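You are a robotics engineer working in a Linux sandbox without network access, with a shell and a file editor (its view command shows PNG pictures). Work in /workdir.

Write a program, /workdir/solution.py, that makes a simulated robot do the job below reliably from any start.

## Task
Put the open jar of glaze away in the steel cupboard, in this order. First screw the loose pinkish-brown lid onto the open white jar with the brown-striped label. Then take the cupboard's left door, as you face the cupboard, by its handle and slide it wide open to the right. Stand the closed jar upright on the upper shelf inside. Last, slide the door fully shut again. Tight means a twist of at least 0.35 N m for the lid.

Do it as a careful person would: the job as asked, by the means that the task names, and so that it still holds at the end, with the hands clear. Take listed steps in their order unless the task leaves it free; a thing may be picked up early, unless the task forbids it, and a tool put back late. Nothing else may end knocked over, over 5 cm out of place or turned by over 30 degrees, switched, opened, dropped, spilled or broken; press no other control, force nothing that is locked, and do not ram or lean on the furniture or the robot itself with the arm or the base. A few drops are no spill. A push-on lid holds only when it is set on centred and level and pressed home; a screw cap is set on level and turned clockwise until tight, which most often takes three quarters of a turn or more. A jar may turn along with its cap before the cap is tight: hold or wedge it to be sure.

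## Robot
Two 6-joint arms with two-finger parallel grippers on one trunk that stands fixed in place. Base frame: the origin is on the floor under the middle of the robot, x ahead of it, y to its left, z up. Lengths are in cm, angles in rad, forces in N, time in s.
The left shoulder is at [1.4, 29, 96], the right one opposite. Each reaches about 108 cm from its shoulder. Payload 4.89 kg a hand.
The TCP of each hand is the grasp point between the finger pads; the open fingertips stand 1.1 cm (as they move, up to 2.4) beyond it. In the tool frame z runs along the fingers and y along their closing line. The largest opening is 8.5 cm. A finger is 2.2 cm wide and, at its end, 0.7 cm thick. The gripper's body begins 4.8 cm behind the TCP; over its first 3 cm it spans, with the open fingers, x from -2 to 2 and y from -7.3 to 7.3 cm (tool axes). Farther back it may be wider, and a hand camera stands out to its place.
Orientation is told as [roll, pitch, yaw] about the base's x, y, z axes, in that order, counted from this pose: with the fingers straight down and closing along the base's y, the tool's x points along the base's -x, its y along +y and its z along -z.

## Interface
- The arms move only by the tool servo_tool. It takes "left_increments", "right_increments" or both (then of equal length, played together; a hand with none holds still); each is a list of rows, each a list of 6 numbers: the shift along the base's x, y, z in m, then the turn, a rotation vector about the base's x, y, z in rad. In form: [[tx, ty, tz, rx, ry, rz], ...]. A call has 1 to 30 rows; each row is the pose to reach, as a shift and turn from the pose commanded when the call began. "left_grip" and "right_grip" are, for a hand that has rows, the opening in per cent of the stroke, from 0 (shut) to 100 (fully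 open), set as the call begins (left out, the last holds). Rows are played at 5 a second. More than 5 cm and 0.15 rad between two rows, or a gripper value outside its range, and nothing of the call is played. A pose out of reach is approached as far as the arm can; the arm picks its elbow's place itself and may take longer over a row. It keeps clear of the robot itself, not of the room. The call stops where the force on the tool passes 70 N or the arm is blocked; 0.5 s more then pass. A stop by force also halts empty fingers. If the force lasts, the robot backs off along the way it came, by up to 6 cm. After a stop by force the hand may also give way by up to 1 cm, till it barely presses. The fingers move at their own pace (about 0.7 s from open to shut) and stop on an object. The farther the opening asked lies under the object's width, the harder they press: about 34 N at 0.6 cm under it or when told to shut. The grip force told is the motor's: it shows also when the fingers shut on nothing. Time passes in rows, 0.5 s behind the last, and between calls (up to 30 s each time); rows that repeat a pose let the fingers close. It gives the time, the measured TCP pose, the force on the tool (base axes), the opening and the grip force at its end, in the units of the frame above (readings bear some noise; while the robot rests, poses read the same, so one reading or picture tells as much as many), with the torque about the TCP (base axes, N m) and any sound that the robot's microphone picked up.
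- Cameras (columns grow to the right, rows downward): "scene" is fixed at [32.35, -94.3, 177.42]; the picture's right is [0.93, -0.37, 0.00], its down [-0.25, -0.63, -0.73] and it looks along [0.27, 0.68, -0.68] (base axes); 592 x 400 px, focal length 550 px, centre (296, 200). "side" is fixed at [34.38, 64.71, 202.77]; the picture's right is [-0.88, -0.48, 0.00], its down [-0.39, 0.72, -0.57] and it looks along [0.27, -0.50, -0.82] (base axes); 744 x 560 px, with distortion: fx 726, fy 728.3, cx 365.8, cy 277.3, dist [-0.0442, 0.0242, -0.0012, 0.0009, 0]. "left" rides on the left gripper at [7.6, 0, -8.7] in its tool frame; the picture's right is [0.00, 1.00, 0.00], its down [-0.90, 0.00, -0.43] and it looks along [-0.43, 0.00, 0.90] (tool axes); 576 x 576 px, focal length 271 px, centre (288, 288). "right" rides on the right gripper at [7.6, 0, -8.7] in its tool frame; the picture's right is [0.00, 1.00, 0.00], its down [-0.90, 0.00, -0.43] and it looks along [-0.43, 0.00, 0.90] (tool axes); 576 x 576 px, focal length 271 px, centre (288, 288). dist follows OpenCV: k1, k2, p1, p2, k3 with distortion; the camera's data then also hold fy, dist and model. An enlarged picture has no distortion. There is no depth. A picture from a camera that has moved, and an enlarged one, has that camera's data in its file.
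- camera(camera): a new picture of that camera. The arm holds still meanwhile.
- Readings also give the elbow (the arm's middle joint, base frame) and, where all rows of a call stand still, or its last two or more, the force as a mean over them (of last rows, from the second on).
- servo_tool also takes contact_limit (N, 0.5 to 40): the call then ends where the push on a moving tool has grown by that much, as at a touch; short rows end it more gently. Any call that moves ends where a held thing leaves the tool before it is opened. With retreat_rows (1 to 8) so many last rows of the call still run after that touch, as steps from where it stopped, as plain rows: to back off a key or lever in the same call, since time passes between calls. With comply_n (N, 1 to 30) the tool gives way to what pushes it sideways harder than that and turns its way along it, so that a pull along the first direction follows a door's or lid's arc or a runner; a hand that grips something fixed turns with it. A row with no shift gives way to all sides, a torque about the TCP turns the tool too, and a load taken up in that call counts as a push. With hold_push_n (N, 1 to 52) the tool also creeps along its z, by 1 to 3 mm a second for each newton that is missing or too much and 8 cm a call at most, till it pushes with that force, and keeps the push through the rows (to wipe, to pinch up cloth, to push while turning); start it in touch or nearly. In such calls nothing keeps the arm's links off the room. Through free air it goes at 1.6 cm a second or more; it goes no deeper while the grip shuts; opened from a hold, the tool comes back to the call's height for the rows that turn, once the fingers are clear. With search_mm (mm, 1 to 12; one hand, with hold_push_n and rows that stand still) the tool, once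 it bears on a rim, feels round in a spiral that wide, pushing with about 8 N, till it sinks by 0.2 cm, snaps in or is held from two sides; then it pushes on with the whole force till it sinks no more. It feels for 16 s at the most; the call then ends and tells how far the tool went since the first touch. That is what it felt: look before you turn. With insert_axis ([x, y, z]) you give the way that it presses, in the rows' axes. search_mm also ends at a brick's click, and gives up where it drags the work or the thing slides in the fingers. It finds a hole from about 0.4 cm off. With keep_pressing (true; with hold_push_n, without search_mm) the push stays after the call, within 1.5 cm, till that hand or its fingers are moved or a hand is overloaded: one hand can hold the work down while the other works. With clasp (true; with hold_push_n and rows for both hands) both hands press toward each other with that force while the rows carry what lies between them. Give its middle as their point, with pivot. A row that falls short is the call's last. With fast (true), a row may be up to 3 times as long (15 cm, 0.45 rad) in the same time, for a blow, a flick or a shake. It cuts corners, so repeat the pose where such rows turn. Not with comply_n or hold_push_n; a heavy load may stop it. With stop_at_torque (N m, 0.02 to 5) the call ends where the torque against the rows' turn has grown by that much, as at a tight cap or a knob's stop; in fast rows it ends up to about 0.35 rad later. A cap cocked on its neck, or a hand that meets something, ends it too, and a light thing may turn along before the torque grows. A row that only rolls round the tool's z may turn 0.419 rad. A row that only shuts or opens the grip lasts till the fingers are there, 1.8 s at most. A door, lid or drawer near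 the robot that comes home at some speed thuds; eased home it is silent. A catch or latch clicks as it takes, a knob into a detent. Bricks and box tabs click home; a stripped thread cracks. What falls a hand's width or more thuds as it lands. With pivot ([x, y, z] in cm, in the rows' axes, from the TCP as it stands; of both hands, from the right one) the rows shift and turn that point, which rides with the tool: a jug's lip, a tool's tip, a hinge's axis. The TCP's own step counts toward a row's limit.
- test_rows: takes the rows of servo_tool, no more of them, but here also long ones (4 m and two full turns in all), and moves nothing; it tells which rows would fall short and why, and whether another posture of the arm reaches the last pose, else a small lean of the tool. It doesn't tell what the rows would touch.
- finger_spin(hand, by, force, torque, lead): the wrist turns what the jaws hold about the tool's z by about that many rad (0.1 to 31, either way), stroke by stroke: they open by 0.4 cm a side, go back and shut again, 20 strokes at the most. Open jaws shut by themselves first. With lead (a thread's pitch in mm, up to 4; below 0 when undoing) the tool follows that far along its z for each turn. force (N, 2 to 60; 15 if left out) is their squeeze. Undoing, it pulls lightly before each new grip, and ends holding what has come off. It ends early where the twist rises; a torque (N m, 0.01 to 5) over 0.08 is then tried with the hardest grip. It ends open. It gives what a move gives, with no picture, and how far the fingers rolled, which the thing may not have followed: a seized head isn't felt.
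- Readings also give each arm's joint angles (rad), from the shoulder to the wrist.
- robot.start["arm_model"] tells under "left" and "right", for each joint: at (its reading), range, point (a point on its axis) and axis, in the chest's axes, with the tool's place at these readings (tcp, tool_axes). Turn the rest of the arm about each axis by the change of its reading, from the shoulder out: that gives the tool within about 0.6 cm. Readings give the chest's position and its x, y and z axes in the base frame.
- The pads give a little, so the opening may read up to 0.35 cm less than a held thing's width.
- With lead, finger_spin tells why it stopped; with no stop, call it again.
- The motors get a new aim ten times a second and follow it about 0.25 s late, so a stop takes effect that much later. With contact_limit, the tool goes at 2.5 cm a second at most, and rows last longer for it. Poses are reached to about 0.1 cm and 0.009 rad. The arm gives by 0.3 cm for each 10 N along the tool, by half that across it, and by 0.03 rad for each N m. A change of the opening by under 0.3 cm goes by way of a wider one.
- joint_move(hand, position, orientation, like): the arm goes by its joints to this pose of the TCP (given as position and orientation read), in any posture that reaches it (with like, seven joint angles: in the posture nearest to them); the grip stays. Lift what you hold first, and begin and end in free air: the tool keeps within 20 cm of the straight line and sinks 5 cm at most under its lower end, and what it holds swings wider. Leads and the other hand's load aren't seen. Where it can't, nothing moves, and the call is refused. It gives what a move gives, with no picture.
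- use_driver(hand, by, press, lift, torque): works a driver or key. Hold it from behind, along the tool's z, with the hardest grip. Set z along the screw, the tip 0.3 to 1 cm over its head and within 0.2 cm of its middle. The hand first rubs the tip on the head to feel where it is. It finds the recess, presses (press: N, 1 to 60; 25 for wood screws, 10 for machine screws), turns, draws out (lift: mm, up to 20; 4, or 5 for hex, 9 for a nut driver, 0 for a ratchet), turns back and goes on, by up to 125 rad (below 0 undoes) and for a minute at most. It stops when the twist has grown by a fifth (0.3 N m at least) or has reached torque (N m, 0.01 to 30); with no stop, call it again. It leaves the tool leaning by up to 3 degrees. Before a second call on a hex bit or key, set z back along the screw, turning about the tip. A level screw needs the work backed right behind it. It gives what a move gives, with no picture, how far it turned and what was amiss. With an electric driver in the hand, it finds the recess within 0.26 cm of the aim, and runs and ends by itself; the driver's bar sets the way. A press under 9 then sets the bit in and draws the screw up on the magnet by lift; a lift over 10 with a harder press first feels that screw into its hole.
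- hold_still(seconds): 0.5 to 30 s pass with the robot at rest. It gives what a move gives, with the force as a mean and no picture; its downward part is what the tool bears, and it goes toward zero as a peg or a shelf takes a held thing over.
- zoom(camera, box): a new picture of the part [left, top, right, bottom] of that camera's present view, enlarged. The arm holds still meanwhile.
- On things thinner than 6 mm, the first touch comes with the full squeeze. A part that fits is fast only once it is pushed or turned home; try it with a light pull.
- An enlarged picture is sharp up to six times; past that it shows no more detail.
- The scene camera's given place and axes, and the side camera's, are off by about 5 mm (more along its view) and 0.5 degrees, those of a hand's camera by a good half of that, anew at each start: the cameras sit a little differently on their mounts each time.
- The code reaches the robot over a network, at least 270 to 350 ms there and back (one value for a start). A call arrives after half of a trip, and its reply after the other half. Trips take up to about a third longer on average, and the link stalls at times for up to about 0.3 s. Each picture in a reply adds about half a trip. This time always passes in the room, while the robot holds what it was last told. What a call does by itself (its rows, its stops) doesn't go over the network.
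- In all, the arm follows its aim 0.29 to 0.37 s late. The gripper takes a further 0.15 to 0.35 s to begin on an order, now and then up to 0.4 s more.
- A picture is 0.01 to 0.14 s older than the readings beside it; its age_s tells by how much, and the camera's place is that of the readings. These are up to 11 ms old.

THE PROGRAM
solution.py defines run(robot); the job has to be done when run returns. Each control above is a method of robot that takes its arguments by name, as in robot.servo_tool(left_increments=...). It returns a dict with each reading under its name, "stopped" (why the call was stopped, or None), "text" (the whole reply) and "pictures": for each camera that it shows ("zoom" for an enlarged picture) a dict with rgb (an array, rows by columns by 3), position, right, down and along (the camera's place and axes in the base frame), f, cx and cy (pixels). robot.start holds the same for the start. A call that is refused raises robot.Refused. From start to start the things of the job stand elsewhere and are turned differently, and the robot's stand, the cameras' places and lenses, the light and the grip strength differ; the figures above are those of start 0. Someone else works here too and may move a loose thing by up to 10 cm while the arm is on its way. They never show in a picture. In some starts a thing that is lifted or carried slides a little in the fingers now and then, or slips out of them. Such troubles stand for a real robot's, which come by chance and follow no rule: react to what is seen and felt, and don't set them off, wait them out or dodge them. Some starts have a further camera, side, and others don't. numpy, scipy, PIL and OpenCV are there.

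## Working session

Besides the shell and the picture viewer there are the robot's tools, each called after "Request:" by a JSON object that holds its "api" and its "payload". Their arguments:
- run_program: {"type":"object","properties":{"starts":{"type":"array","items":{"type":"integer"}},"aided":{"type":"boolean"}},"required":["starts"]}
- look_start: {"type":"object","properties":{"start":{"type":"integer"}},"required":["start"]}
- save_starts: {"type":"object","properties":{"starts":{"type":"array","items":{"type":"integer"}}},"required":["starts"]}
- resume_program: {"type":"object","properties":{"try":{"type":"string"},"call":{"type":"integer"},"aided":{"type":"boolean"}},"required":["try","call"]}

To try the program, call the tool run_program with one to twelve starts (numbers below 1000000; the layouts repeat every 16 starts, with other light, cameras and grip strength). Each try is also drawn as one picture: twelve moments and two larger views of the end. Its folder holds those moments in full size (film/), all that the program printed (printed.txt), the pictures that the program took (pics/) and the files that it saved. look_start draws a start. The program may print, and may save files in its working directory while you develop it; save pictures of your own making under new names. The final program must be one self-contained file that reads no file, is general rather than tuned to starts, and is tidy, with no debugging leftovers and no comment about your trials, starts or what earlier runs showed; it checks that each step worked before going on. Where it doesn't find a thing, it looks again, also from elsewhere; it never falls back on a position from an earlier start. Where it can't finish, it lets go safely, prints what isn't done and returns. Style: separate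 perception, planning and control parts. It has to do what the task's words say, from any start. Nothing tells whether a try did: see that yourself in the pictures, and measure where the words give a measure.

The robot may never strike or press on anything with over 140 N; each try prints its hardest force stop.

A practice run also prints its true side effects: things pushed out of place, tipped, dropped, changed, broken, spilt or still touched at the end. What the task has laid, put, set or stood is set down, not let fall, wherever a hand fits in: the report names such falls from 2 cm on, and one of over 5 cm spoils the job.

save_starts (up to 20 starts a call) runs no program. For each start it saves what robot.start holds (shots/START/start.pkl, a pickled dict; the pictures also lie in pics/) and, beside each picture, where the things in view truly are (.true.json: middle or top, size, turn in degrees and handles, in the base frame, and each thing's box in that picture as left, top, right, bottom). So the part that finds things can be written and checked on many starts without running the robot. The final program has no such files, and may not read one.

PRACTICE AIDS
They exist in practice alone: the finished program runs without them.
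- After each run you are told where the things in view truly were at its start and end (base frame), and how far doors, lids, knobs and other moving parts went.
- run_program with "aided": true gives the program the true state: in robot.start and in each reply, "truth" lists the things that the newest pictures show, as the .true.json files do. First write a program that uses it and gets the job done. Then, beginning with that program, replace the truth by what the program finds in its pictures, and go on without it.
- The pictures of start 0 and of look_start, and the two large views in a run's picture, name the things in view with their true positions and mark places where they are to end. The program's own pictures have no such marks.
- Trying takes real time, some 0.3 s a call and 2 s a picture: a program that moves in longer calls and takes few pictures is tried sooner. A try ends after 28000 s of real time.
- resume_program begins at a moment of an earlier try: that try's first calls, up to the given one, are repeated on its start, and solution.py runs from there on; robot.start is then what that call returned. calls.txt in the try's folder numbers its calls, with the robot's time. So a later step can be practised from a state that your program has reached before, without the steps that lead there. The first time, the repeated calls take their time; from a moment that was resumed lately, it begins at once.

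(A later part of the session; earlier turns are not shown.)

```bash
cd /workdir/dev; ls; wc -l p*.py; cat p0_head.py p1a_view.py
```

```text
base.py
data.py
devlib.py
ex1.py
ex2.py
ex3.py
ex4.py
ex5.py
logs.py
mont.py
p0_head.py
p1a_view.py
p1b_cupboard.py
p1c_rings.py
p1d_clutter.py
p2a_model.py
p2b_route.py
p2c_plans.py
p3_control.py
t1.py
t10.py
t11.py
t12.py
t13.py
t14.py
t15.py
t16.py
t17.py
t18.py
t19.py
t2.py
t3.py
t4.py
t5.py
t6.py
t7.py
t8.py
t9.py
  120 p0_head.py
  100 p1a_view.py
   67 p1b_cupboard.py
   66 p1c_rings.py
   34 p1d_clutter.py
  209 p2a_model.py
  103 p2b_route.py
  160 p2c_plans.py
  107 p3_control.py
  966 total
"""Screw the lid onto the glaze jar and put the jar away in the steel cupboard.

The program has four parts: perception (pictures to places), planning (places to
clear arm paths), control (paths to robot calls) and the job, which strings the
steps together and checks each one. Lengths are in cm and angles in rad.
"""

import itertools
import math
from dataclasses import dataclass, field, replace

import cv2
import numpy as np
from scipy import ndimage, optimize
from scipy.spatial.transform import Rotation

# ----------------------------------------------------------------------------
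# Shapes of the things. The cupboard's axes start on the floor under the front
# left corner of its top: u runs into the cupboard, v to the left, z up.
# ----------------------------------------------------------------------------

TOP_Z = 90.0
TOP_DEPTH, TOP_WIDTH = 60.0, 120.0
APRON_Z = 86.0
LINTEL_Z, SILL_Z = 84.0, 19.0
FRONT_U = 3.0
POST_V = (-1.5, -5.0)
DOOR_WIDTH = 56.8
DOOR_TRAVEL = 44.0
HANDLE = np.array([-0.6, -9.0, 63.0])
HANDLE_RADIUS = 0.56
SHELF_U, SHELF_Z = 9.5, 55.0

FULL_OPENING = 8.5
FINGER_OUTLINE = (0.955, 4.18, 4.97, 0.98)
UP = np.array([0.0, 0.0, 1.0])
FINGERS_DOWN = np.diag([-1.0, 1.0, -1.0])


class Unfinished(Exception):
    """The job cannot go on; the message says why."""


def turn(axis, angle):
    """The matrix of a turn about a unit axis."""
    return Rotation.from_rotvec(np.asarray(axis, float) * angle).as_matrix()


def turn_between(start, end):
    """The rotation vector, in base axes, that takes one orientation to another."""
    return Rotation.from_matrix(end @ start.T).as_rotvec()


def level(heading):
    """The level unit vector with this heading."""
    return np.array([math.cos(heading), math.sin(heading), 0.0])


def tool_axes(heading, pitch, roll=0.0):
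    """Fingers along a heading, pitched down; with no roll the camera is on top."""
    z = math.cos(pitch) * level(heading) - math.sin(pitch) * UP
    x = math.sin(pitch) * level(heading) + math.cos(pitch) * UP
    return np.column_stack([x, np.cross(z, x), z]) @ turn(UP, roll)


def at_height(point, z):
    return np.array([point[0], point[1], z], float)


def fingertip_reach(opening):
    """How far the fingertips stand beyond the TCP at an opening."""
    link, spread = 5.715, 3.75
    side = spread - (FULL_OPENING - opening) / 2
    return 1.1 + math.sqrt(link ** 2 - side ** 2) - math.sqrt(link ** 2 - spread ** 2)


@dataclass(frozen=True)
class Pose:
    """A place and the axes (columns) of a frame."""

    point: np.ndarray
    axes: np.ndarray

    def outer(self, points):
        return np.asarray(points, float) @ self.axes.T + self.point

    def inner(self, points):
        return (np.asarray(points, float) - self.point) @ self.axes

    def shifted(self, shift):
        return Pose(self.point + shift, self.axes)

    def backed(self, distance):
        return self.shifted(-distance * self.axes[:, 2])

    def turned(self, angle, centre):
        """This pose after a turn about the upright line through a point."""
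        rotation = turn(UP, angle)
        return Pose(centre + rotation @ (self.point - centre), rotation @ self.axes)

    @property
    def heading(self):
        return math.atan2(self.axes[1, 0], self.axes[0, 0])


def floor_pose(x, y, heading):
    return Pose(np.array([x, y, 0.0]), turn(UP, heading))


def interpolate(poses, step=2.0, angle=0.1):
    """Straight lines through poses in short steps, without the first pose."""
    steps = []
    for start, end in zip(poses, poses[1:]):
        shift, swing = end.point - start.point, turn_between(start.axes, end.axes)
        count = max(1, math.ceil(np.linalg.norm(shift) / step),
                    math.ceil(np.linalg.norm(swing) / angle))
        shares = np.arange(1, count + 1)[:, None] / count
        turns = Rotation.from_rotvec(shares * swing).as_matrix() @ start.axes
        steps += map(Pose, start.point + shares * shift, turns)
    return steps


# ----------------------------------------------------------------------------
# Perception: pictures become places
# ----------------------------------------------------------------------------

class View:
    """A picture with its camera."""

    def __init__(self, picture, shift=0.0):
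        self.rgb = np.asarray(picture["rgb"], np.float32)
        axes = np.column_stack([picture[name] for name in ("right", "down", "along")])
        self.frame = Pose(np.add(picture["position"], shift), axes)
        self.focal = np.array([picture["f"], picture.get("fy") or picture["f"]])
        self.centre = np.array([picture["cx"], picture["cy"]]) - 0.5
        self.lens = picture.get("dist")

    def project(self, points):
        """The pixels of points; those behind the camera land far outside the picture."""
        local = self.frame.inner(points)
        flat = np.where(local[..., 2:] > 1.0, local[..., :2] / np.maximum(local[..., 2:], 1.0), 9.0)
        return self._distorted(np.clip(flat, -9.0, 9.0)) * self.focal + self.centre

    def on_plane(self, pixels, z):
        """The points at height z that show in these pixels."""
        flat = seen = (np.asarray(pixels, float) - self.centre) / self.focal
        for _ in range(4):
            flat = flat + seen - self._distorted(flat)
        rays = np.concatenate([flat, np.ones_like(flat[..., :1])], axis=-1) @ self.frame.axes.T
        return self.frame.point + rays * (z - self.frame.point[2]) / rays[..., 2:]

    def sample(self, points, image=None, outside=np.nan):
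        """The values of the picture, or of an image made from it, at points."""
        return look_up(self.rgb if image is None else image, self.project(points), outside)

    def _distorted(self, flat):
        if self.lens is None:
            return flat
        k1, k2, p1, p2, k3 = self.lens
        x, y = flat[..., 0], flat[..., 1]
        square = np.minimum(x * x + y * y, 1.0)
        gain = 1 + square * (k1 + square * (k2 + square * k3))
        return np.stack([x * gain + 2 * p1 * x * y + p2 * (square + 2 * x * x),
                         y * gain + 2 * p2 * x * y + p1 * (square + 2 * y * y)], axis=-1)


def look_up(image, pixels, outside):
    """An image's values at pixels, which come in rows and columns."""
    grid = pixels.astype(np.float32).reshape(-1, pixels.shape[-2], 2)
    values = cv2.remap(image, grid, None, cv2.INTER_LINEAR, borderValue=(outside,) * 4)
    return values.reshape(pixels.shape[:-1] + image.shape[2:])


def blurred(image, sigma):
    return cv2.GaussianBlur(image, (0, 0), sigma)


def slopes(image):
    """An image's change along its rows and down its columns."""
    return (cv2.Sobel(image, cv2.CV_32F, 1, 0, scale=0.125),
            cv2.Sobel(image, cv2.CV_32F, 0, 1, scale=0.125))


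def edge_field(view, tolerance):
    """Two channels that tell how clear the edge in each pixel is and how it runs."""
    across, down = slopes(blurred(np.log(view.rgb.mean(axis=-1) + 30.0), 0.8))
    doubled = np.dstack([across ** 2 - down ** 2, 2 * across * down])
    return blurred(doubled / (across ** 2 + down ** 2 + 0.012 ** 2)[..., None], tolerance)


def climb(scores, start, steps):
    """Hill climbing on ever finer grids: the best of the rows that scores rates, and its score."""
    offsets = np.array(list(itertools.product(range(-2, 3), repeat=len(start))))
    for step in steps:
        candidates = start + step * offsets
        rated = scores(candidates)
        start = candidates[rated.argmax()]
    return start, rated.max()


def camera_offset(view, tool):
    """How far a hand camera sits from its given place (tool axes), told by the open fingers."""
    side, pad, back, tip = FINGER_OUTLINE
    edges = [((side, pad + 0.1, tip), (side, back - 0.1, tip), (0, 0, 1)),
             ((0.9, pad, tip), (-0.4, pad, tip), (0, 0, 1)),
             ((-side, pad, tip - 0.6), (-side, pad, tip - 3.3), (0, -1, 0)),
             ((side, back, tip - 0.1), (side, back, tip - 0.6), (0, 1, 0))]
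    lines = [(np.linspace(first, last, 12), 0.04 * np.array(outward)) for first, last, outward in edges]
    outside = np.concatenate([line + outward for line, outward in lines])
    inside = np.concatenate([line - outward for line, outward in lines])
    outside, inside = (np.concatenate([half, half * (1, -1, 1)]) for half in (outside, inside))
    offset, grey = np.zeros(3), view.rgb.mean(axis=-1)
    for sigma, steps in ((4.0, (0.3, 0.2, 0.1)), (1.0, (0.05, 0.03, 0.02, 0.01, 0.005))):
        def contrast(offsets, image=blurred(grey, sigma)):
            bright, dark = (view.sample(tool.outer(points - offsets[:, None]), image, 0.0)
                            for points in (outside, inside))
            return (bright - dark).mean(axis=1)

        offset, _ = climb(contrast, offset, steps)
    return offset
```

```bash
cd /workdir/dev; cat p1b_cupboard.py p1c_rings.py p1d_clutter.py
```

```text
def cupboard_edges():
    """Short strokes (first and last points) along the straight edges of the shut cupboard."""
    far, seam = -TOP_WIDTH, POST_V[1] - DOOR_WIDTH
    lines = [((0, 0, z), (0, far, z), 30) for z in (TOP_Z, APRON_Z)]
    lines += [((0, v, TOP_Z), (TOP_DEPTH, v, TOP_Z), 20) for v in (0, far)]
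    lines += [((TOP_DEPTH, 0, TOP_Z), (TOP_DEPTH, far, TOP_Z), 20),
              ((FRONT_U, POST_V[1], SILL_Z), (FRONT_U, far - POST_V[1], SILL_Z), 15)]
    lines += [((FRONT_U, v, SILL_Z), (FRONT_U, v, LINTEL_Z - 4), 14)
              for v in (*POST_V, seam, far - POST_V[0], far - POST_V[1])]
    points = [np.linspace(start, end, count + 1) for start, end, count in lines]
    return (np.concatenate([line[:-1] for line in points]),
            np.concatenate([line[1:] for line in points]))


def edge_scores(views, tolerance, strokes):
    """A function that tells how well the strokes fit the views with the cupboard at some places.

    A place is the middle of the front edge and, scaled to about as many cm, the heading.
    """
    fields = [edge_field(view, tolerance) for view in views]
    u, v, z = np.moveaxis(np.stack(strokes) + (0, TOP_WIDTH / 2, 0), -1, 0)

    def scores(places):
        x, y, heading = (places / (1, 1, TOP_DEPTH)).T[:, :, None, None]
        points = np.stack([x + u * np.cos(heading) - v * np.sin(heading),
                           y + u * np.sin(heading) + v * np.cos(heading), z + 0 * x], axis=-1)
        total = 0.0
        for view, edges in zip(views, fields):
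            first, last = np.moveaxis(view.project(points), 1, 0)
            doubled = 2 * np.arctan2(*(last - first).T[::-1]).T
            seen = look_up(edges, (first + last) / 2, 0.0)
            total -= (seen[..., 0] * np.cos(doubled) + seen[..., 1] * np.sin(doubled)).mean(axis=1)
        return total / len(views)

    return scores


def front_guesses(view):
    """Rows of places that would put the top's front edge on a straight line in the view."""
    grey = np.clip(1.5 * view.rgb.mean(axis=-1), 0, 255).astype(np.uint8)
    segments = cv2.createLineSegmentDetector().detect(grey)[0].reshape(-1, 2, 2)
    segments = segments[np.argsort(-np.linalg.norm(segments[:, 1] - segments[:, 0], axis=1))[:60]]
    for first, last in view.on_plane(segments, TOP_Z)[..., :2]:
        length, middle = np.linalg.norm(last - first), (first + last) / 2
        inward = (last - first)[::-1] * (1, -1) / length
        inward *= np.sign(inward @ middle)
        if 8.0 < length < 1.1 * TOP_WIDTH and 30.0 < inward @ middle < 120.0:
            slides = np.arange(-TOP_WIDTH / 2, TOP_WIDTH / 2, 2.0)[:, None] * inward[::-1] * (-1, 1)
            heading = math.atan2(inward[1], inward[0]) * TOP_DEPTH
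            yield np.column_stack([middle + slides, np.full(len(slides), heading)])


def fit_cupboard(views, guess=None):
    """The cupboard's axes, near a guess or anywhere before the robot, and the score of the fit."""
    rough, fine = (edge_scores(views, tolerance, cupboard_edges()) for tolerance in (2.5, 1.0))
    if guess is None:
        rated = [(rough(places), places) for view in views for places in front_guesses(view)]
        rated.sort(key=lambda entry: -entry[0].max())
        starts = [climb(rough, places[scores.argmax()], (1.5, 1.0))[0] for scores, places in rated[:12]]
    else:
        starts = [np.array([*guess.outer((0, -TOP_WIDTH / 2, 0))[:2], guess.heading * TOP_DEPTH])]
    fits = [climb(fine, climb(rough, start, (0.6, 0.4))[0], (0.3, 0.15, 0.05)) for start in starts]
    (x, y, heading), score = max(fits, key=lambda fit: fit[1], default=(np.zeros(3), 0.0))
    middle = floor_pose(x, y, heading / TOP_DEPTH)
    return middle.shifted(middle.axes[:, 1] * TOP_WIDTH / 2), score


@dataclass(frozen=True)
class Ring:
    """A round top: the mix of log colours in which it stands out, and its edges.

    An edge is a radius and a sign, which is positive where the mix grows outward.
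    """

    mix: tuple
    edges: tuple
    least_score: float


LID_TOP = Ring(mix=(1.5, 0.0, -1.0), edges=((3.13, -1),), least_score=0.66)
JAR_RIM = Ring(mix=(0.3, 0.4, 0.3), edges=((2.61, 1), (2.86, -1)), least_score=0.35)


@dataclass(frozen=True)
class Thing:
    """An upright round thing, known by the ring on its top."""

    name: str
    ring: Ring
    radius: float
    height: float
    foot: np.ndarray = None

    @property
    def top(self):
        return self.foot + self.height * UP

    def at(self, foot):
        return replace(self, foot=foot)


LID = Thing("lid", LID_TOP, 3.22, 1.5)
OPEN_JAR = Thing("jar", JAR_RIM, 3.78, 11.3)
CLOSED_JAR = Thing("jar", LID_TOP, 3.78, 11.62)


def ring_scores(view, ring, points, cell):
    """How well the ring fits with its middle at each point of a flat grid with that spacing."""
    plane = view.sample(points, np.log(view.rgb + 20.0) @ np.float32(ring.mix))
    across, down = np.nan_to_num(slopes(blurred(plane, 0.7)))
    strength = np.sqrt(across ** 2 + down ** 2 + (0.4 * cell) ** 2)
    span = cell * np.arange(-int(3.6 / cell), int(3.6 / cell) + 1)
    x, y = np.meshgrid(span, span)
    radius = np.hypot(x, y) + 1e-9
    weights = sum(sign * np.exp(-((radius - edge) / cell) ** 2) for edge, sign in ring.edges)
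    weights /= np.abs(weights).sum() * radius
    return sum(cv2.filter2D(slope / strength, -1, weights * part, borderType=cv2.BORDER_CONSTANT)
               for slope, part in ((across, x), (down, y)))


def best_ring(views, ring, plane, reach, cell, tolerance=0.0):
    """The ring's middle on a plane, within reach of its origin along both axes, and the score."""
    spans = [cell * np.arange(-count, count + 1) for count in (np.add(reach, 4.0) / cell).astype(int)]
    x, y = np.meshgrid(*spans)
    points = plane.outer(np.dstack([x, y, 0 * x]))
    spread = np.ones((1 + 2 * round(tolerance / cell),) * 2)
    scores = np.mean([cv2.dilate(ring_scores(view, ring, points, cell), spread) for view in views], axis=0)
    scores[(np.abs(x) > reach[0]) | (np.abs(y) > reach[1])] = -1.0
    peak = ndimage.label(scores >= scores.max() - 0.03)[0]
    weights = (scores - scores.max() + 0.03) * (peak == peak.flat[scores.argmax()])
    return np.tensordot(weights, points, 2) / weights.sum(), float(scores.max())


def pattern(view):
    """The fine pattern of a view in brightness and in colour."""
    logs = np.log(view.rgb + 20.0)
    mixes = np.dstack([logs.mean(axis=-1), 0.5 * (logs[..., 0] - logs[..., 2])])
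    return blurred(mixes, 1.0) - blurred(mixes, 3.0)


def raised_points(views, cupboard):
    """Points (cupboard axes) above the top at which the first view's edges show in the others."""
    def window(first, second):
        return blurred(first[..., 0] * second[..., 0] + first[..., 1] * second[..., 1], 2.2)

    own, *others = map(pattern, views)
    pixels = np.dstack(np.meshgrid(np.arange(own.shape[1]), np.arange(own.shape[0])))
    camera = views[0].frame.point
    rays = (views[0].on_plane(pixels, TOP_Z) - camera) / (TOP_Z - camera[2])
    heights = TOP_Z + np.arange(-6.0, 20.0, 0.5)
    energy = window(own, own)
    best, best_z = np.zeros_like(energy), np.zeros_like(energy)
    for z in heights:
        points = camera + rays * (z - camera[2])
        seen = [view.sample(points, image, 0.0) for view, image in zip(views[1:], others)]
        matches = [2 * window(own, other) / (energy + window(other, other) + 1e-4) for other in seen]
        match = 1.2 * np.mean(matches, axis=0) - 0.2 * np.min(matches, axis=0)
        best_z[match > best] = z
        best = np.maximum(best, match)
    steepness = np.linalg.norm(np.dstack(slopes(own)), axis=-1)
    sure = ((steepness > 0.6 * cv2.dilate(steepness, np.ones((13, 13))))
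            & (best > 0.7) & (best_z > TOP_Z + 1.7) & (best_z < heights[-2]))
    points = cupboard.inner(camera + rays[sure] * (best_z[sure, None] - camera[2]))
    on_top = (points[:, :2] > (1.0, 1.0 - TOP_WIDTH)) & (points[:, :2] < (TOP_DEPTH - 2.0, -1.0))
    return points[on_top.all(axis=1)]
```

```bash
cd /workdir/dev; cat p2a_model.py p2b_route.py
```

```text
# ----------------------------------------------------------------------------
# Planning: the arms' kinematics, the room's clearance and the choice of paths
# ----------------------------------------------------------------------------

UPPER_ARM, FOREARM, WRIST_SIDE, WRIST_LINK, HAND_LENGTH = 42.5, 39.2, 13.4, 10.0, 24.21
ELBOW, WRIST, ROLL = 2, 4, 5
WRIST_BEND = 0.35
WRIST_UNDER, WRIST_OVER = 1, -1


class Arm:
    """One arm's kinematics. The sign of the wrist joint names its posture."""

    def __init__(self, name, start):
        model = start["arm_model"][name]
        self.name = name
        self.side = math.copysign(1.0, model["axis"][0][2])
        self.base = np.add(start["chest position"], model["point"][0])
        ranges = np.delete(model["range"], 2, axis=0)
        self.low, self.high = ranges[:, 0] + 0.1, ranges[:, 1] - 0.1
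        self.low[ELBOW] += 0.07

    def links(self, joints):
        """The places and directions along the arm for rows of joint angles."""
        q = np.atleast_2d(joints)
        ahead, inward = self._plane(self.side * q[:, 0])

        def leaning(angle):
            return np.sin(angle)[:, None] * ahead + np.cos(angle)[:, None] * UP

        lean = q[:, 1] + q[:, 2] - q[:, 3] + math.pi / 2
        link = leaning(lean)
        elbow = self.base + UPPER_ARM * leaning(q[:, 1])
        wrist = elbow + FOREARM * leaning(q[:, 1] + q[:, 2])
        z = np.cos(q[:, 4:5]) * inward + np.sin(q[:, 4:5]) * leaning(lean + math.pi / 2)
        x = -np.cos(q[:, 5:6]) * link - np.sin(q[:, 5:6]) * self.side * np.cross(z, link)
        tcp = wrist + WRIST_SIDE * inward + WRIST_LINK * link + HAND_LENGTH * z
        return inward, elbow, wrist, link, tcp, np.stack([x, np.cross(z, x), z], axis=-1)

    def poses(self, joints):
        return list(map(Pose, *self.links(joints)[-2:]))

    def solve(self, poses, posture):
        """Joint angles for a run of poses, or None if the arm cannot follow it."""
        axes = np.array([pose.axes for pose in poses])
        x, z = axes[:, :, 0], axes[:, :, 2]
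        centre = np.array([pose.point for pose in poses]) - HAND_LENGTH * z - self.base
        distance = np.hypot(centre[:, 0], centre[:, 1])
        if distance.min() < WRIST_SIDE + 3.0:
            return None
        heading = (np.arctan2(centre[:, 1], centre[:, 0])
                   - self.side * np.arcsin(WRIST_SIDE / distance))
        ahead, inward = self._plane(heading)
        bend = posture * np.arccos(np.clip((z * inward).sum(1), -1, 1))
        lean = np.arctan2(posture * (z * ahead).sum(1), posture * z[:, 2]) - math.pi / 2
        link = np.sin(lean)[:, None] * ahead + np.cos(lean)[:, None] * UP
        wrist = centre - WRIST_LINK * link
        out, up = (wrist * ahead).sum(1), wrist[:, 2]
        cosine = (out ** 2 + up ** 2 - UPPER_ARM ** 2 - FOREARM ** 2) / (2 * UPPER_ARM * FOREARM)
        elbow = np.arccos(np.clip(cosine, -1, 1))
        shoulder = np.arctan2(out, up) - np.arctan2(FOREARM * np.sin(elbow),
                                                    UPPER_ARM + FOREARM * np.cos(elbow))
        pitch = (shoulder + elbow + math.pi / 2 - lean - self.low[3]) % math.tau + self.low[3]
        roll = np.arctan2(self.side * (np.cross(x, link) * z).sum(1), -(link * x).sum(1))
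        q = np.column_stack([self.side * heading, shoulder, elbow, pitch, bend, roll])
        smooth = len(q) < 2 or np.abs(np.diff(q, axis=0)).max() < 0.45
        return q if smooth and self.allows(q, posture) else None

    def allows(self, joints, posture):
        """Whether joint angles lie within the ranges and away from the singular poses."""
        q = np.atleast_2d(joints)
        out = (UPPER_ARM * np.sin(q[:, 1]) + FOREARM * np.sin(q[:, 1] + q[:, 2])
               + WRIST_LINK * np.cos(q[:, 1] + q[:, 2] - q[:, 3]))
        return bool(np.all(q >= self.low) and np.all(q <= self.high) and np.all(out > 12.0)
                    and np.all(posture * q[:, WRIST] >= WRIST_BEND - 1e-6))

    def balls(self, joints, opening, load=()):
        """Balls that cover the arm, the hand and its load: centres and radii."""
        inward, elbow, wrist, link, tcp, axes = self.links(joints)
        shoulder = self.base + 13.8 * inward
        corner = wrist + WRIST_SIDE * inward
        centre = corner + WRIST_LINK * link
        rods = [(shoulder + 0.25 * (elbow - self.base), elbow + 13.8 * inward, 5.2, 7),
                (elbow + 15.5 * inward, elbow + inward, 6.4, 4),
                (elbow + 0.7 * inward, wrist + 0.7 * inward, 4.4, 10),
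                (wrist - 2.0 * inward, corner, 4.5, 5),
                (corner - 2.5 * link, centre, 4.5, 4),
                (centre - 2.5 * axes[:, :, 2], tcp - 13.0 * axes[:, :, 2], 4.3, 5)]
        centres = [np.linspace(a, b, count, axis=1) for a, b, _, count in rods]
        radii = [np.full(count, radius) for _, _, radius, count in rods]
        hand = np.array(hand_balls(opening) + list(load))
        centres.append(tcp[:, None] + np.einsum("nij,kj->nki", axes, hand[:, :3]))
        return np.concatenate(centres, axis=1), np.concatenate(radii + [hand[:, 3]])

    def _plane(self, heading):
        cos, sin, zero = np.cos(heading), np.sin(heading), np.zeros_like(heading)
        return np.column_stack([cos, sin, zero]), self.side * np.column_stack([-sin, cos, zero])


UPPER_BALLS, FOREARM_BALLS = slice(0, 11), slice(11, 19)
WRIST_BALLS, HAND_BALLS, FINGER_BALLS = slice(26, None), slice(35, None), slice(39, None)


def hand_balls(opening):
    """Balls (x, y, z, radius) in tool axes that cover the gripper and its camera."""
    half, tip = opening / 2, fingertip_reach(opening)
    balls = [(0, 0, -9.8, 4.0), (7.9, 0, -10.2, 2.2), (5.0, 0, -11.5, 1.6), (-4.0, 0, -10.7, 2.3)]
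    for side in (-1, 1):
        balls += [(0, side * (half + 0.3), tip - 1.0, 1.0), (0, side * (half + 0.7), tip - 2.7, 1.2),
                  (0, side * (half + 1.4), tip - 4.6, 1.6), (0, side * (half / 2 + 3.3), -6.3, 2.0),
                  (0, side * 2.2, -6.9, 2.2)]
    return balls


def box_distance(points, low, high):
    """The distance of points from an upright box, negative inside it."""
    beyond = np.maximum(np.subtract(low, points), np.subtract(points, high))
    return np.linalg.norm(np.maximum(beyond, 0), axis=-1) + np.minimum(beyond.max(axis=-1), 0)


def post_distance(points, foot, radius, height):
    """The distance of points from an upright cylinder, negative inside it."""
    out = np.linalg.norm(points[..., :2] - foot[:2], axis=-1) - radius
    up = np.abs(points[..., 2] - foot[2] - height / 2) - height / 2
    return np.hypot(np.maximum(out, 0), np.maximum(up, 0)) + np.minimum(np.maximum(out, up), 0)


class Clutter:
    """The distance from whatever stands on the cupboard's top, in its axes."""

    ORIGIN = np.array([-15.0, -TOP_WIDTH - 15.0, TOP_Z])
    SHAPE = (int(TOP_DEPTH) + 30, int(TOP_WIDTH) + 30, 40)

    def __init__(self, points):
        self.points = np.reshape(points, (-1, 3))
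        heights = np.full(self.SHAPE[:2], -1.0)
        cells = np.round(self.points - self.ORIGIN).astype(int)
        np.maximum.at(heights, (cells[:, 0], cells[:, 1]), cells[:, 2])
        free = np.arange(self.SHAPE[2]) > heights[..., None]
        self.grid = (np.full(self.SHAPE, 20.0) if free.all()
                     else ndimage.distance_transform_edt(free) - 0.3)

    def distance(self, points):
        index = points - self.ORIGIN
        inside = np.clip(index, 0, np.subtract(self.SHAPE, 1))
        near = ndimage.map_coordinates(self.grid, np.moveaxis(inside, -1, 0), order=1)
        return np.hypot(np.maximum(near, 0), np.linalg.norm(index - inside, axis=-1))


@dataclass(frozen=True)
class Room:
    """Everything that an arm has to keep clear of."""

    cupboard: Pose
    clutter: Clutter
    things: tuple = ()
    door: float = 0.0
    parked: tuple = ()
    handle: bool = True

    def without(self, thing):
        return replace(self, things=tuple(other for other in self.things if other.name != thing.name))

    def distance(self, points, leeway):
        """The distance of points from the room; for each, the top and shelf lie lower by its leeway."""
        local = self.cupboard.inner(points)
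        left, right = POST_V[0], -TOP_WIDTH - POST_V[0]
        supports = [((0, -TOP_WIDTH, APRON_Z), (TOP_DEPTH, 0, TOP_Z)),
                    ((FRONT_U, right, 0), (TOP_DEPTH, left, SHELF_Z))]
        boxes = [((FRONT_U - 1, right, LINTEL_Z), (TOP_DEPTH, left, APRON_Z)),
                 ((FRONT_U, POST_V[1], 0), (TOP_DEPTH, left, APRON_Z)),
                 ((FRONT_U, right, 0), (TOP_DEPTH, POST_V[1] - self.door, APRON_Z)),
                 ((-300, -300, 0), (TOP_DEPTH, -TOP_WIDTH - 35, TOP_Z + 10))]
        bars = [-TOP_WIDTH - HANDLE[1]] + [HANDLE[1] - self.door] * self.handle
        boxes += [((HANDLE[0] - 0.7, v - 1, HANDLE[2] - 7), (FRONT_U, v + 1, HANDLE[2] + 7))
                  for v in bars]
        gaps = [box_distance(local, *box) for box in boxes]
        gaps += [box_distance(local + leeway[:, None] * UP, *box) for box in supports]
        gaps += [self.clutter.distance(local), TOP_DEPTH - local[..., 0], 55.0 - local[..., 1]]
        gaps += [post_distance(points, thing.foot, thing.radius, thing.height) for thing in self.things]
        return np.min(gaps, axis=0)

    def clearance(self, arm, joints, opening=FULL_OPENING, load=()):
        """For each row of joint angles, the least gap to the room and the robot itself."""
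        centres, radii = arm.balls(joints, opening, load)
        stand = [box_distance(centres, (-13, -57, 73), (17, 57, 80)),
                 post_distance(centres, (0, 0, 0), 8.0, 80.0),
                 post_distance(centres, (-8, 0, 0), 4.0, 150.0),
                 np.linalg.norm(centres - (-4.0, 0.0, 155.0), axis=-1) - 10.0]
        leeway = np.where(np.arange(len(radii)) >= FINGER_BALLS.start, 3.0, 0.0)
        gaps = [(np.min(stand + [self.distance(centres, leeway)], axis=0) - radii).min(axis=1)]
        own = WRIST_BALLS
        base = post_distance(centres[:, own], arm.base - 16.0 * UP, 7.0, 24.0)
        gaps.append((base - radii[own]).min(axis=1))
        gaps.append(ball_gap(centres[:, own], radii[own], centres[:, UPPER_BALLS], radii[UPPER_BALLS]))
        gaps.append(ball_gap(centres[:, HAND_BALLS], radii[HAND_BALLS],
                             centres[:, FOREARM_BALLS], radii[FOREARM_BALLS]) + 1.5)
        if self.parked:
            gaps.append(ball_gap(centres, radii, *self.parked) - 2.0)
        return np.min(gaps, axis=0)


def ball_gap(centres, radii, others, other_radii):
    """The least gap between two sets of balls, for each row of them."""
    squares = ((centres ** 2).sum(-1)[:, :, None] + (others ** 2).sum(-1)[:, None]
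               - 2 * centres @ np.swapaxes(others, 1, 2))
    return (np.sqrt(np.maximum(squares, 0)) - radii[:, None] - other_radii).min(axis=(1, 2))


REST = np.array([-0.9, -0.5, 1.7, 1.2, math.pi / 2, 0.0])
JOINT_WEIGHTS = np.array([1.0, 1.0, 0.7, 0.4, 0.35, 0.15])


def posture_of(joints):
    return WRIST_UNDER if joints[WRIST] > 0 else WRIST_OVER


def joint_distance(first, second):
    return np.linalg.norm((first - second) * JOINT_WEIGHTS, axis=-1)


def joint_line(start, end, step=0.025):
    return np.linspace(start, end, 2 + int(joint_distance(start, end) / step))


class Router:
    """Finds clear ways through an arm's joint space."""

    MARGIN = 4.0

    def __init__(self, room, arm, opening=FULL_OPENING):
        self.room, self.arm, self.opening = room, arm, opening
        self.random = np.random.default_rng(0)
        self.ends = []

    def route(self, start, goal):
        """Legs of joint angles from start to goal; the wrist flips between two legs."""
        start = np.clip(start, self.arm.low, self.arm.high)
        self.ends = [(end, self._gaps(end)[0]) for end in (start, goal)]
        if posture_of(start) == posture_of(goal):
            choices = [[(start, goal)]]
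        else:
            choices = [[(start, before), (after, goal)] for before, after in self._flips(start, goal)]
        for attempts in (0, 400):
            for ends in choices:
                legs = [self._leg(*pair, attempts) for pair in ends]
                if all(leg is not None for leg in legs):
                    return legs
        return None

    def _gaps(self, joints):
        return self.room.clearance(self.arm, joints, self.opening)

    def _clear(self, start, end):
        """Whether a straight joint move keeps the margin, which is less near a tight end."""
        line = joint_line(start, end)
        if not self.arm.allows(line, posture_of(start)):
            return False
        needed = np.full(len(line), self.MARGIN)
        for joints, gap in self.ends:
            needed = np.minimum(needed, gap - 0.3 + 8.0 * joint_distance(line, joints))
        return bool(np.all(self._gaps(line) >= needed))

    def _flips(self, start, goal, count=12):
        """Pairs of joint angles, well in the clear, on both sides of the straight wrist."""
        spread = np.array([0.5, 0.4, 0.5, 0.6, 0.0, 0.3]) * self.random.random((300, 1))
        before = (start + goal) / 2 + spread * self.random.normal(size=(300, 6)) * 1.5
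        before[:, WRIST] = posture_of(start) * (WRIST_BEND + 0.05)
        before = before[np.argsort(joint_distance(before, start) + joint_distance(before, goal))]
        pairs = ((joints, joints * [1, 1, 1, 1, -1, 1]) for joints in before
                 if self.arm.allows(joints, posture_of(start)) and joints[ELBOW] > 0.6)
        clear = (pair for pair in pairs if self._gaps(np.linspace(*pair, 4)).min() > 2 * self.MARGIN)
        return list(itertools.islice(clear, count))

    def _leg(self, start, goal, attempts):
        """Corners of a way in one posture: two trees grow toward each other."""
        if self._clear(start, goal):
            return [start, goal]
        trees = [[[start]], [[goal]]]
        for attempt in range(attempts):
            grown, other = trees[attempt % 2], trees[1 - attempt % 2]
            aim = (start + (goal - start) * self.random.random()
                   + self.random.normal(size=6) * (0.3 + attempt / attempts))
            branch = min(grown, key=lambda way: joint_distance(way[-1], aim))
            corner = branch[-1] + (aim - branch[-1]) * min(1.0, 0.4 / joint_distance(branch[-1], aim))
            if not self._clear(branch[-1], corner):
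                continue
            grown.append(branch + [corner])
            meeting = min(other, key=lambda way: joint_distance(way[-1], corner))
            if self._clear(corner, meeting[-1]):
                way = grown[-1] + meeting[::-1]
                return self._shortened(way[::-1] if attempt % 2 else way)
        return None

    def _shortened(self, way):
        for _ in range(40):
            if len(way) < 3:
                break
            i, j = sorted(self.random.choice(len(way) - 1, 2, replace=False))
            first, second = (way[k] + (way[k + 1] - way[k]) * self.random.random() for k in (i, j))
            if self._clear(first, second):
                way = way[:i + 1] + [first, second] + way[j + 1:]
        return way


def survey_poses(cupboard, v, back=0.0):
    """Four poses in front of the top from which the hand camera sees it around v."""
    axes = tool_axes(cupboard.heading, 1.06, math.pi)
    places = [(-3, v - 14, 128), (-3, v, 129), (-4, v + 14, 127), (4, v + 3, 120)]
    return [Pose(cupboard.outer(np.subtract(place, (back, 0, back / 2))), axes) for place in places]
```

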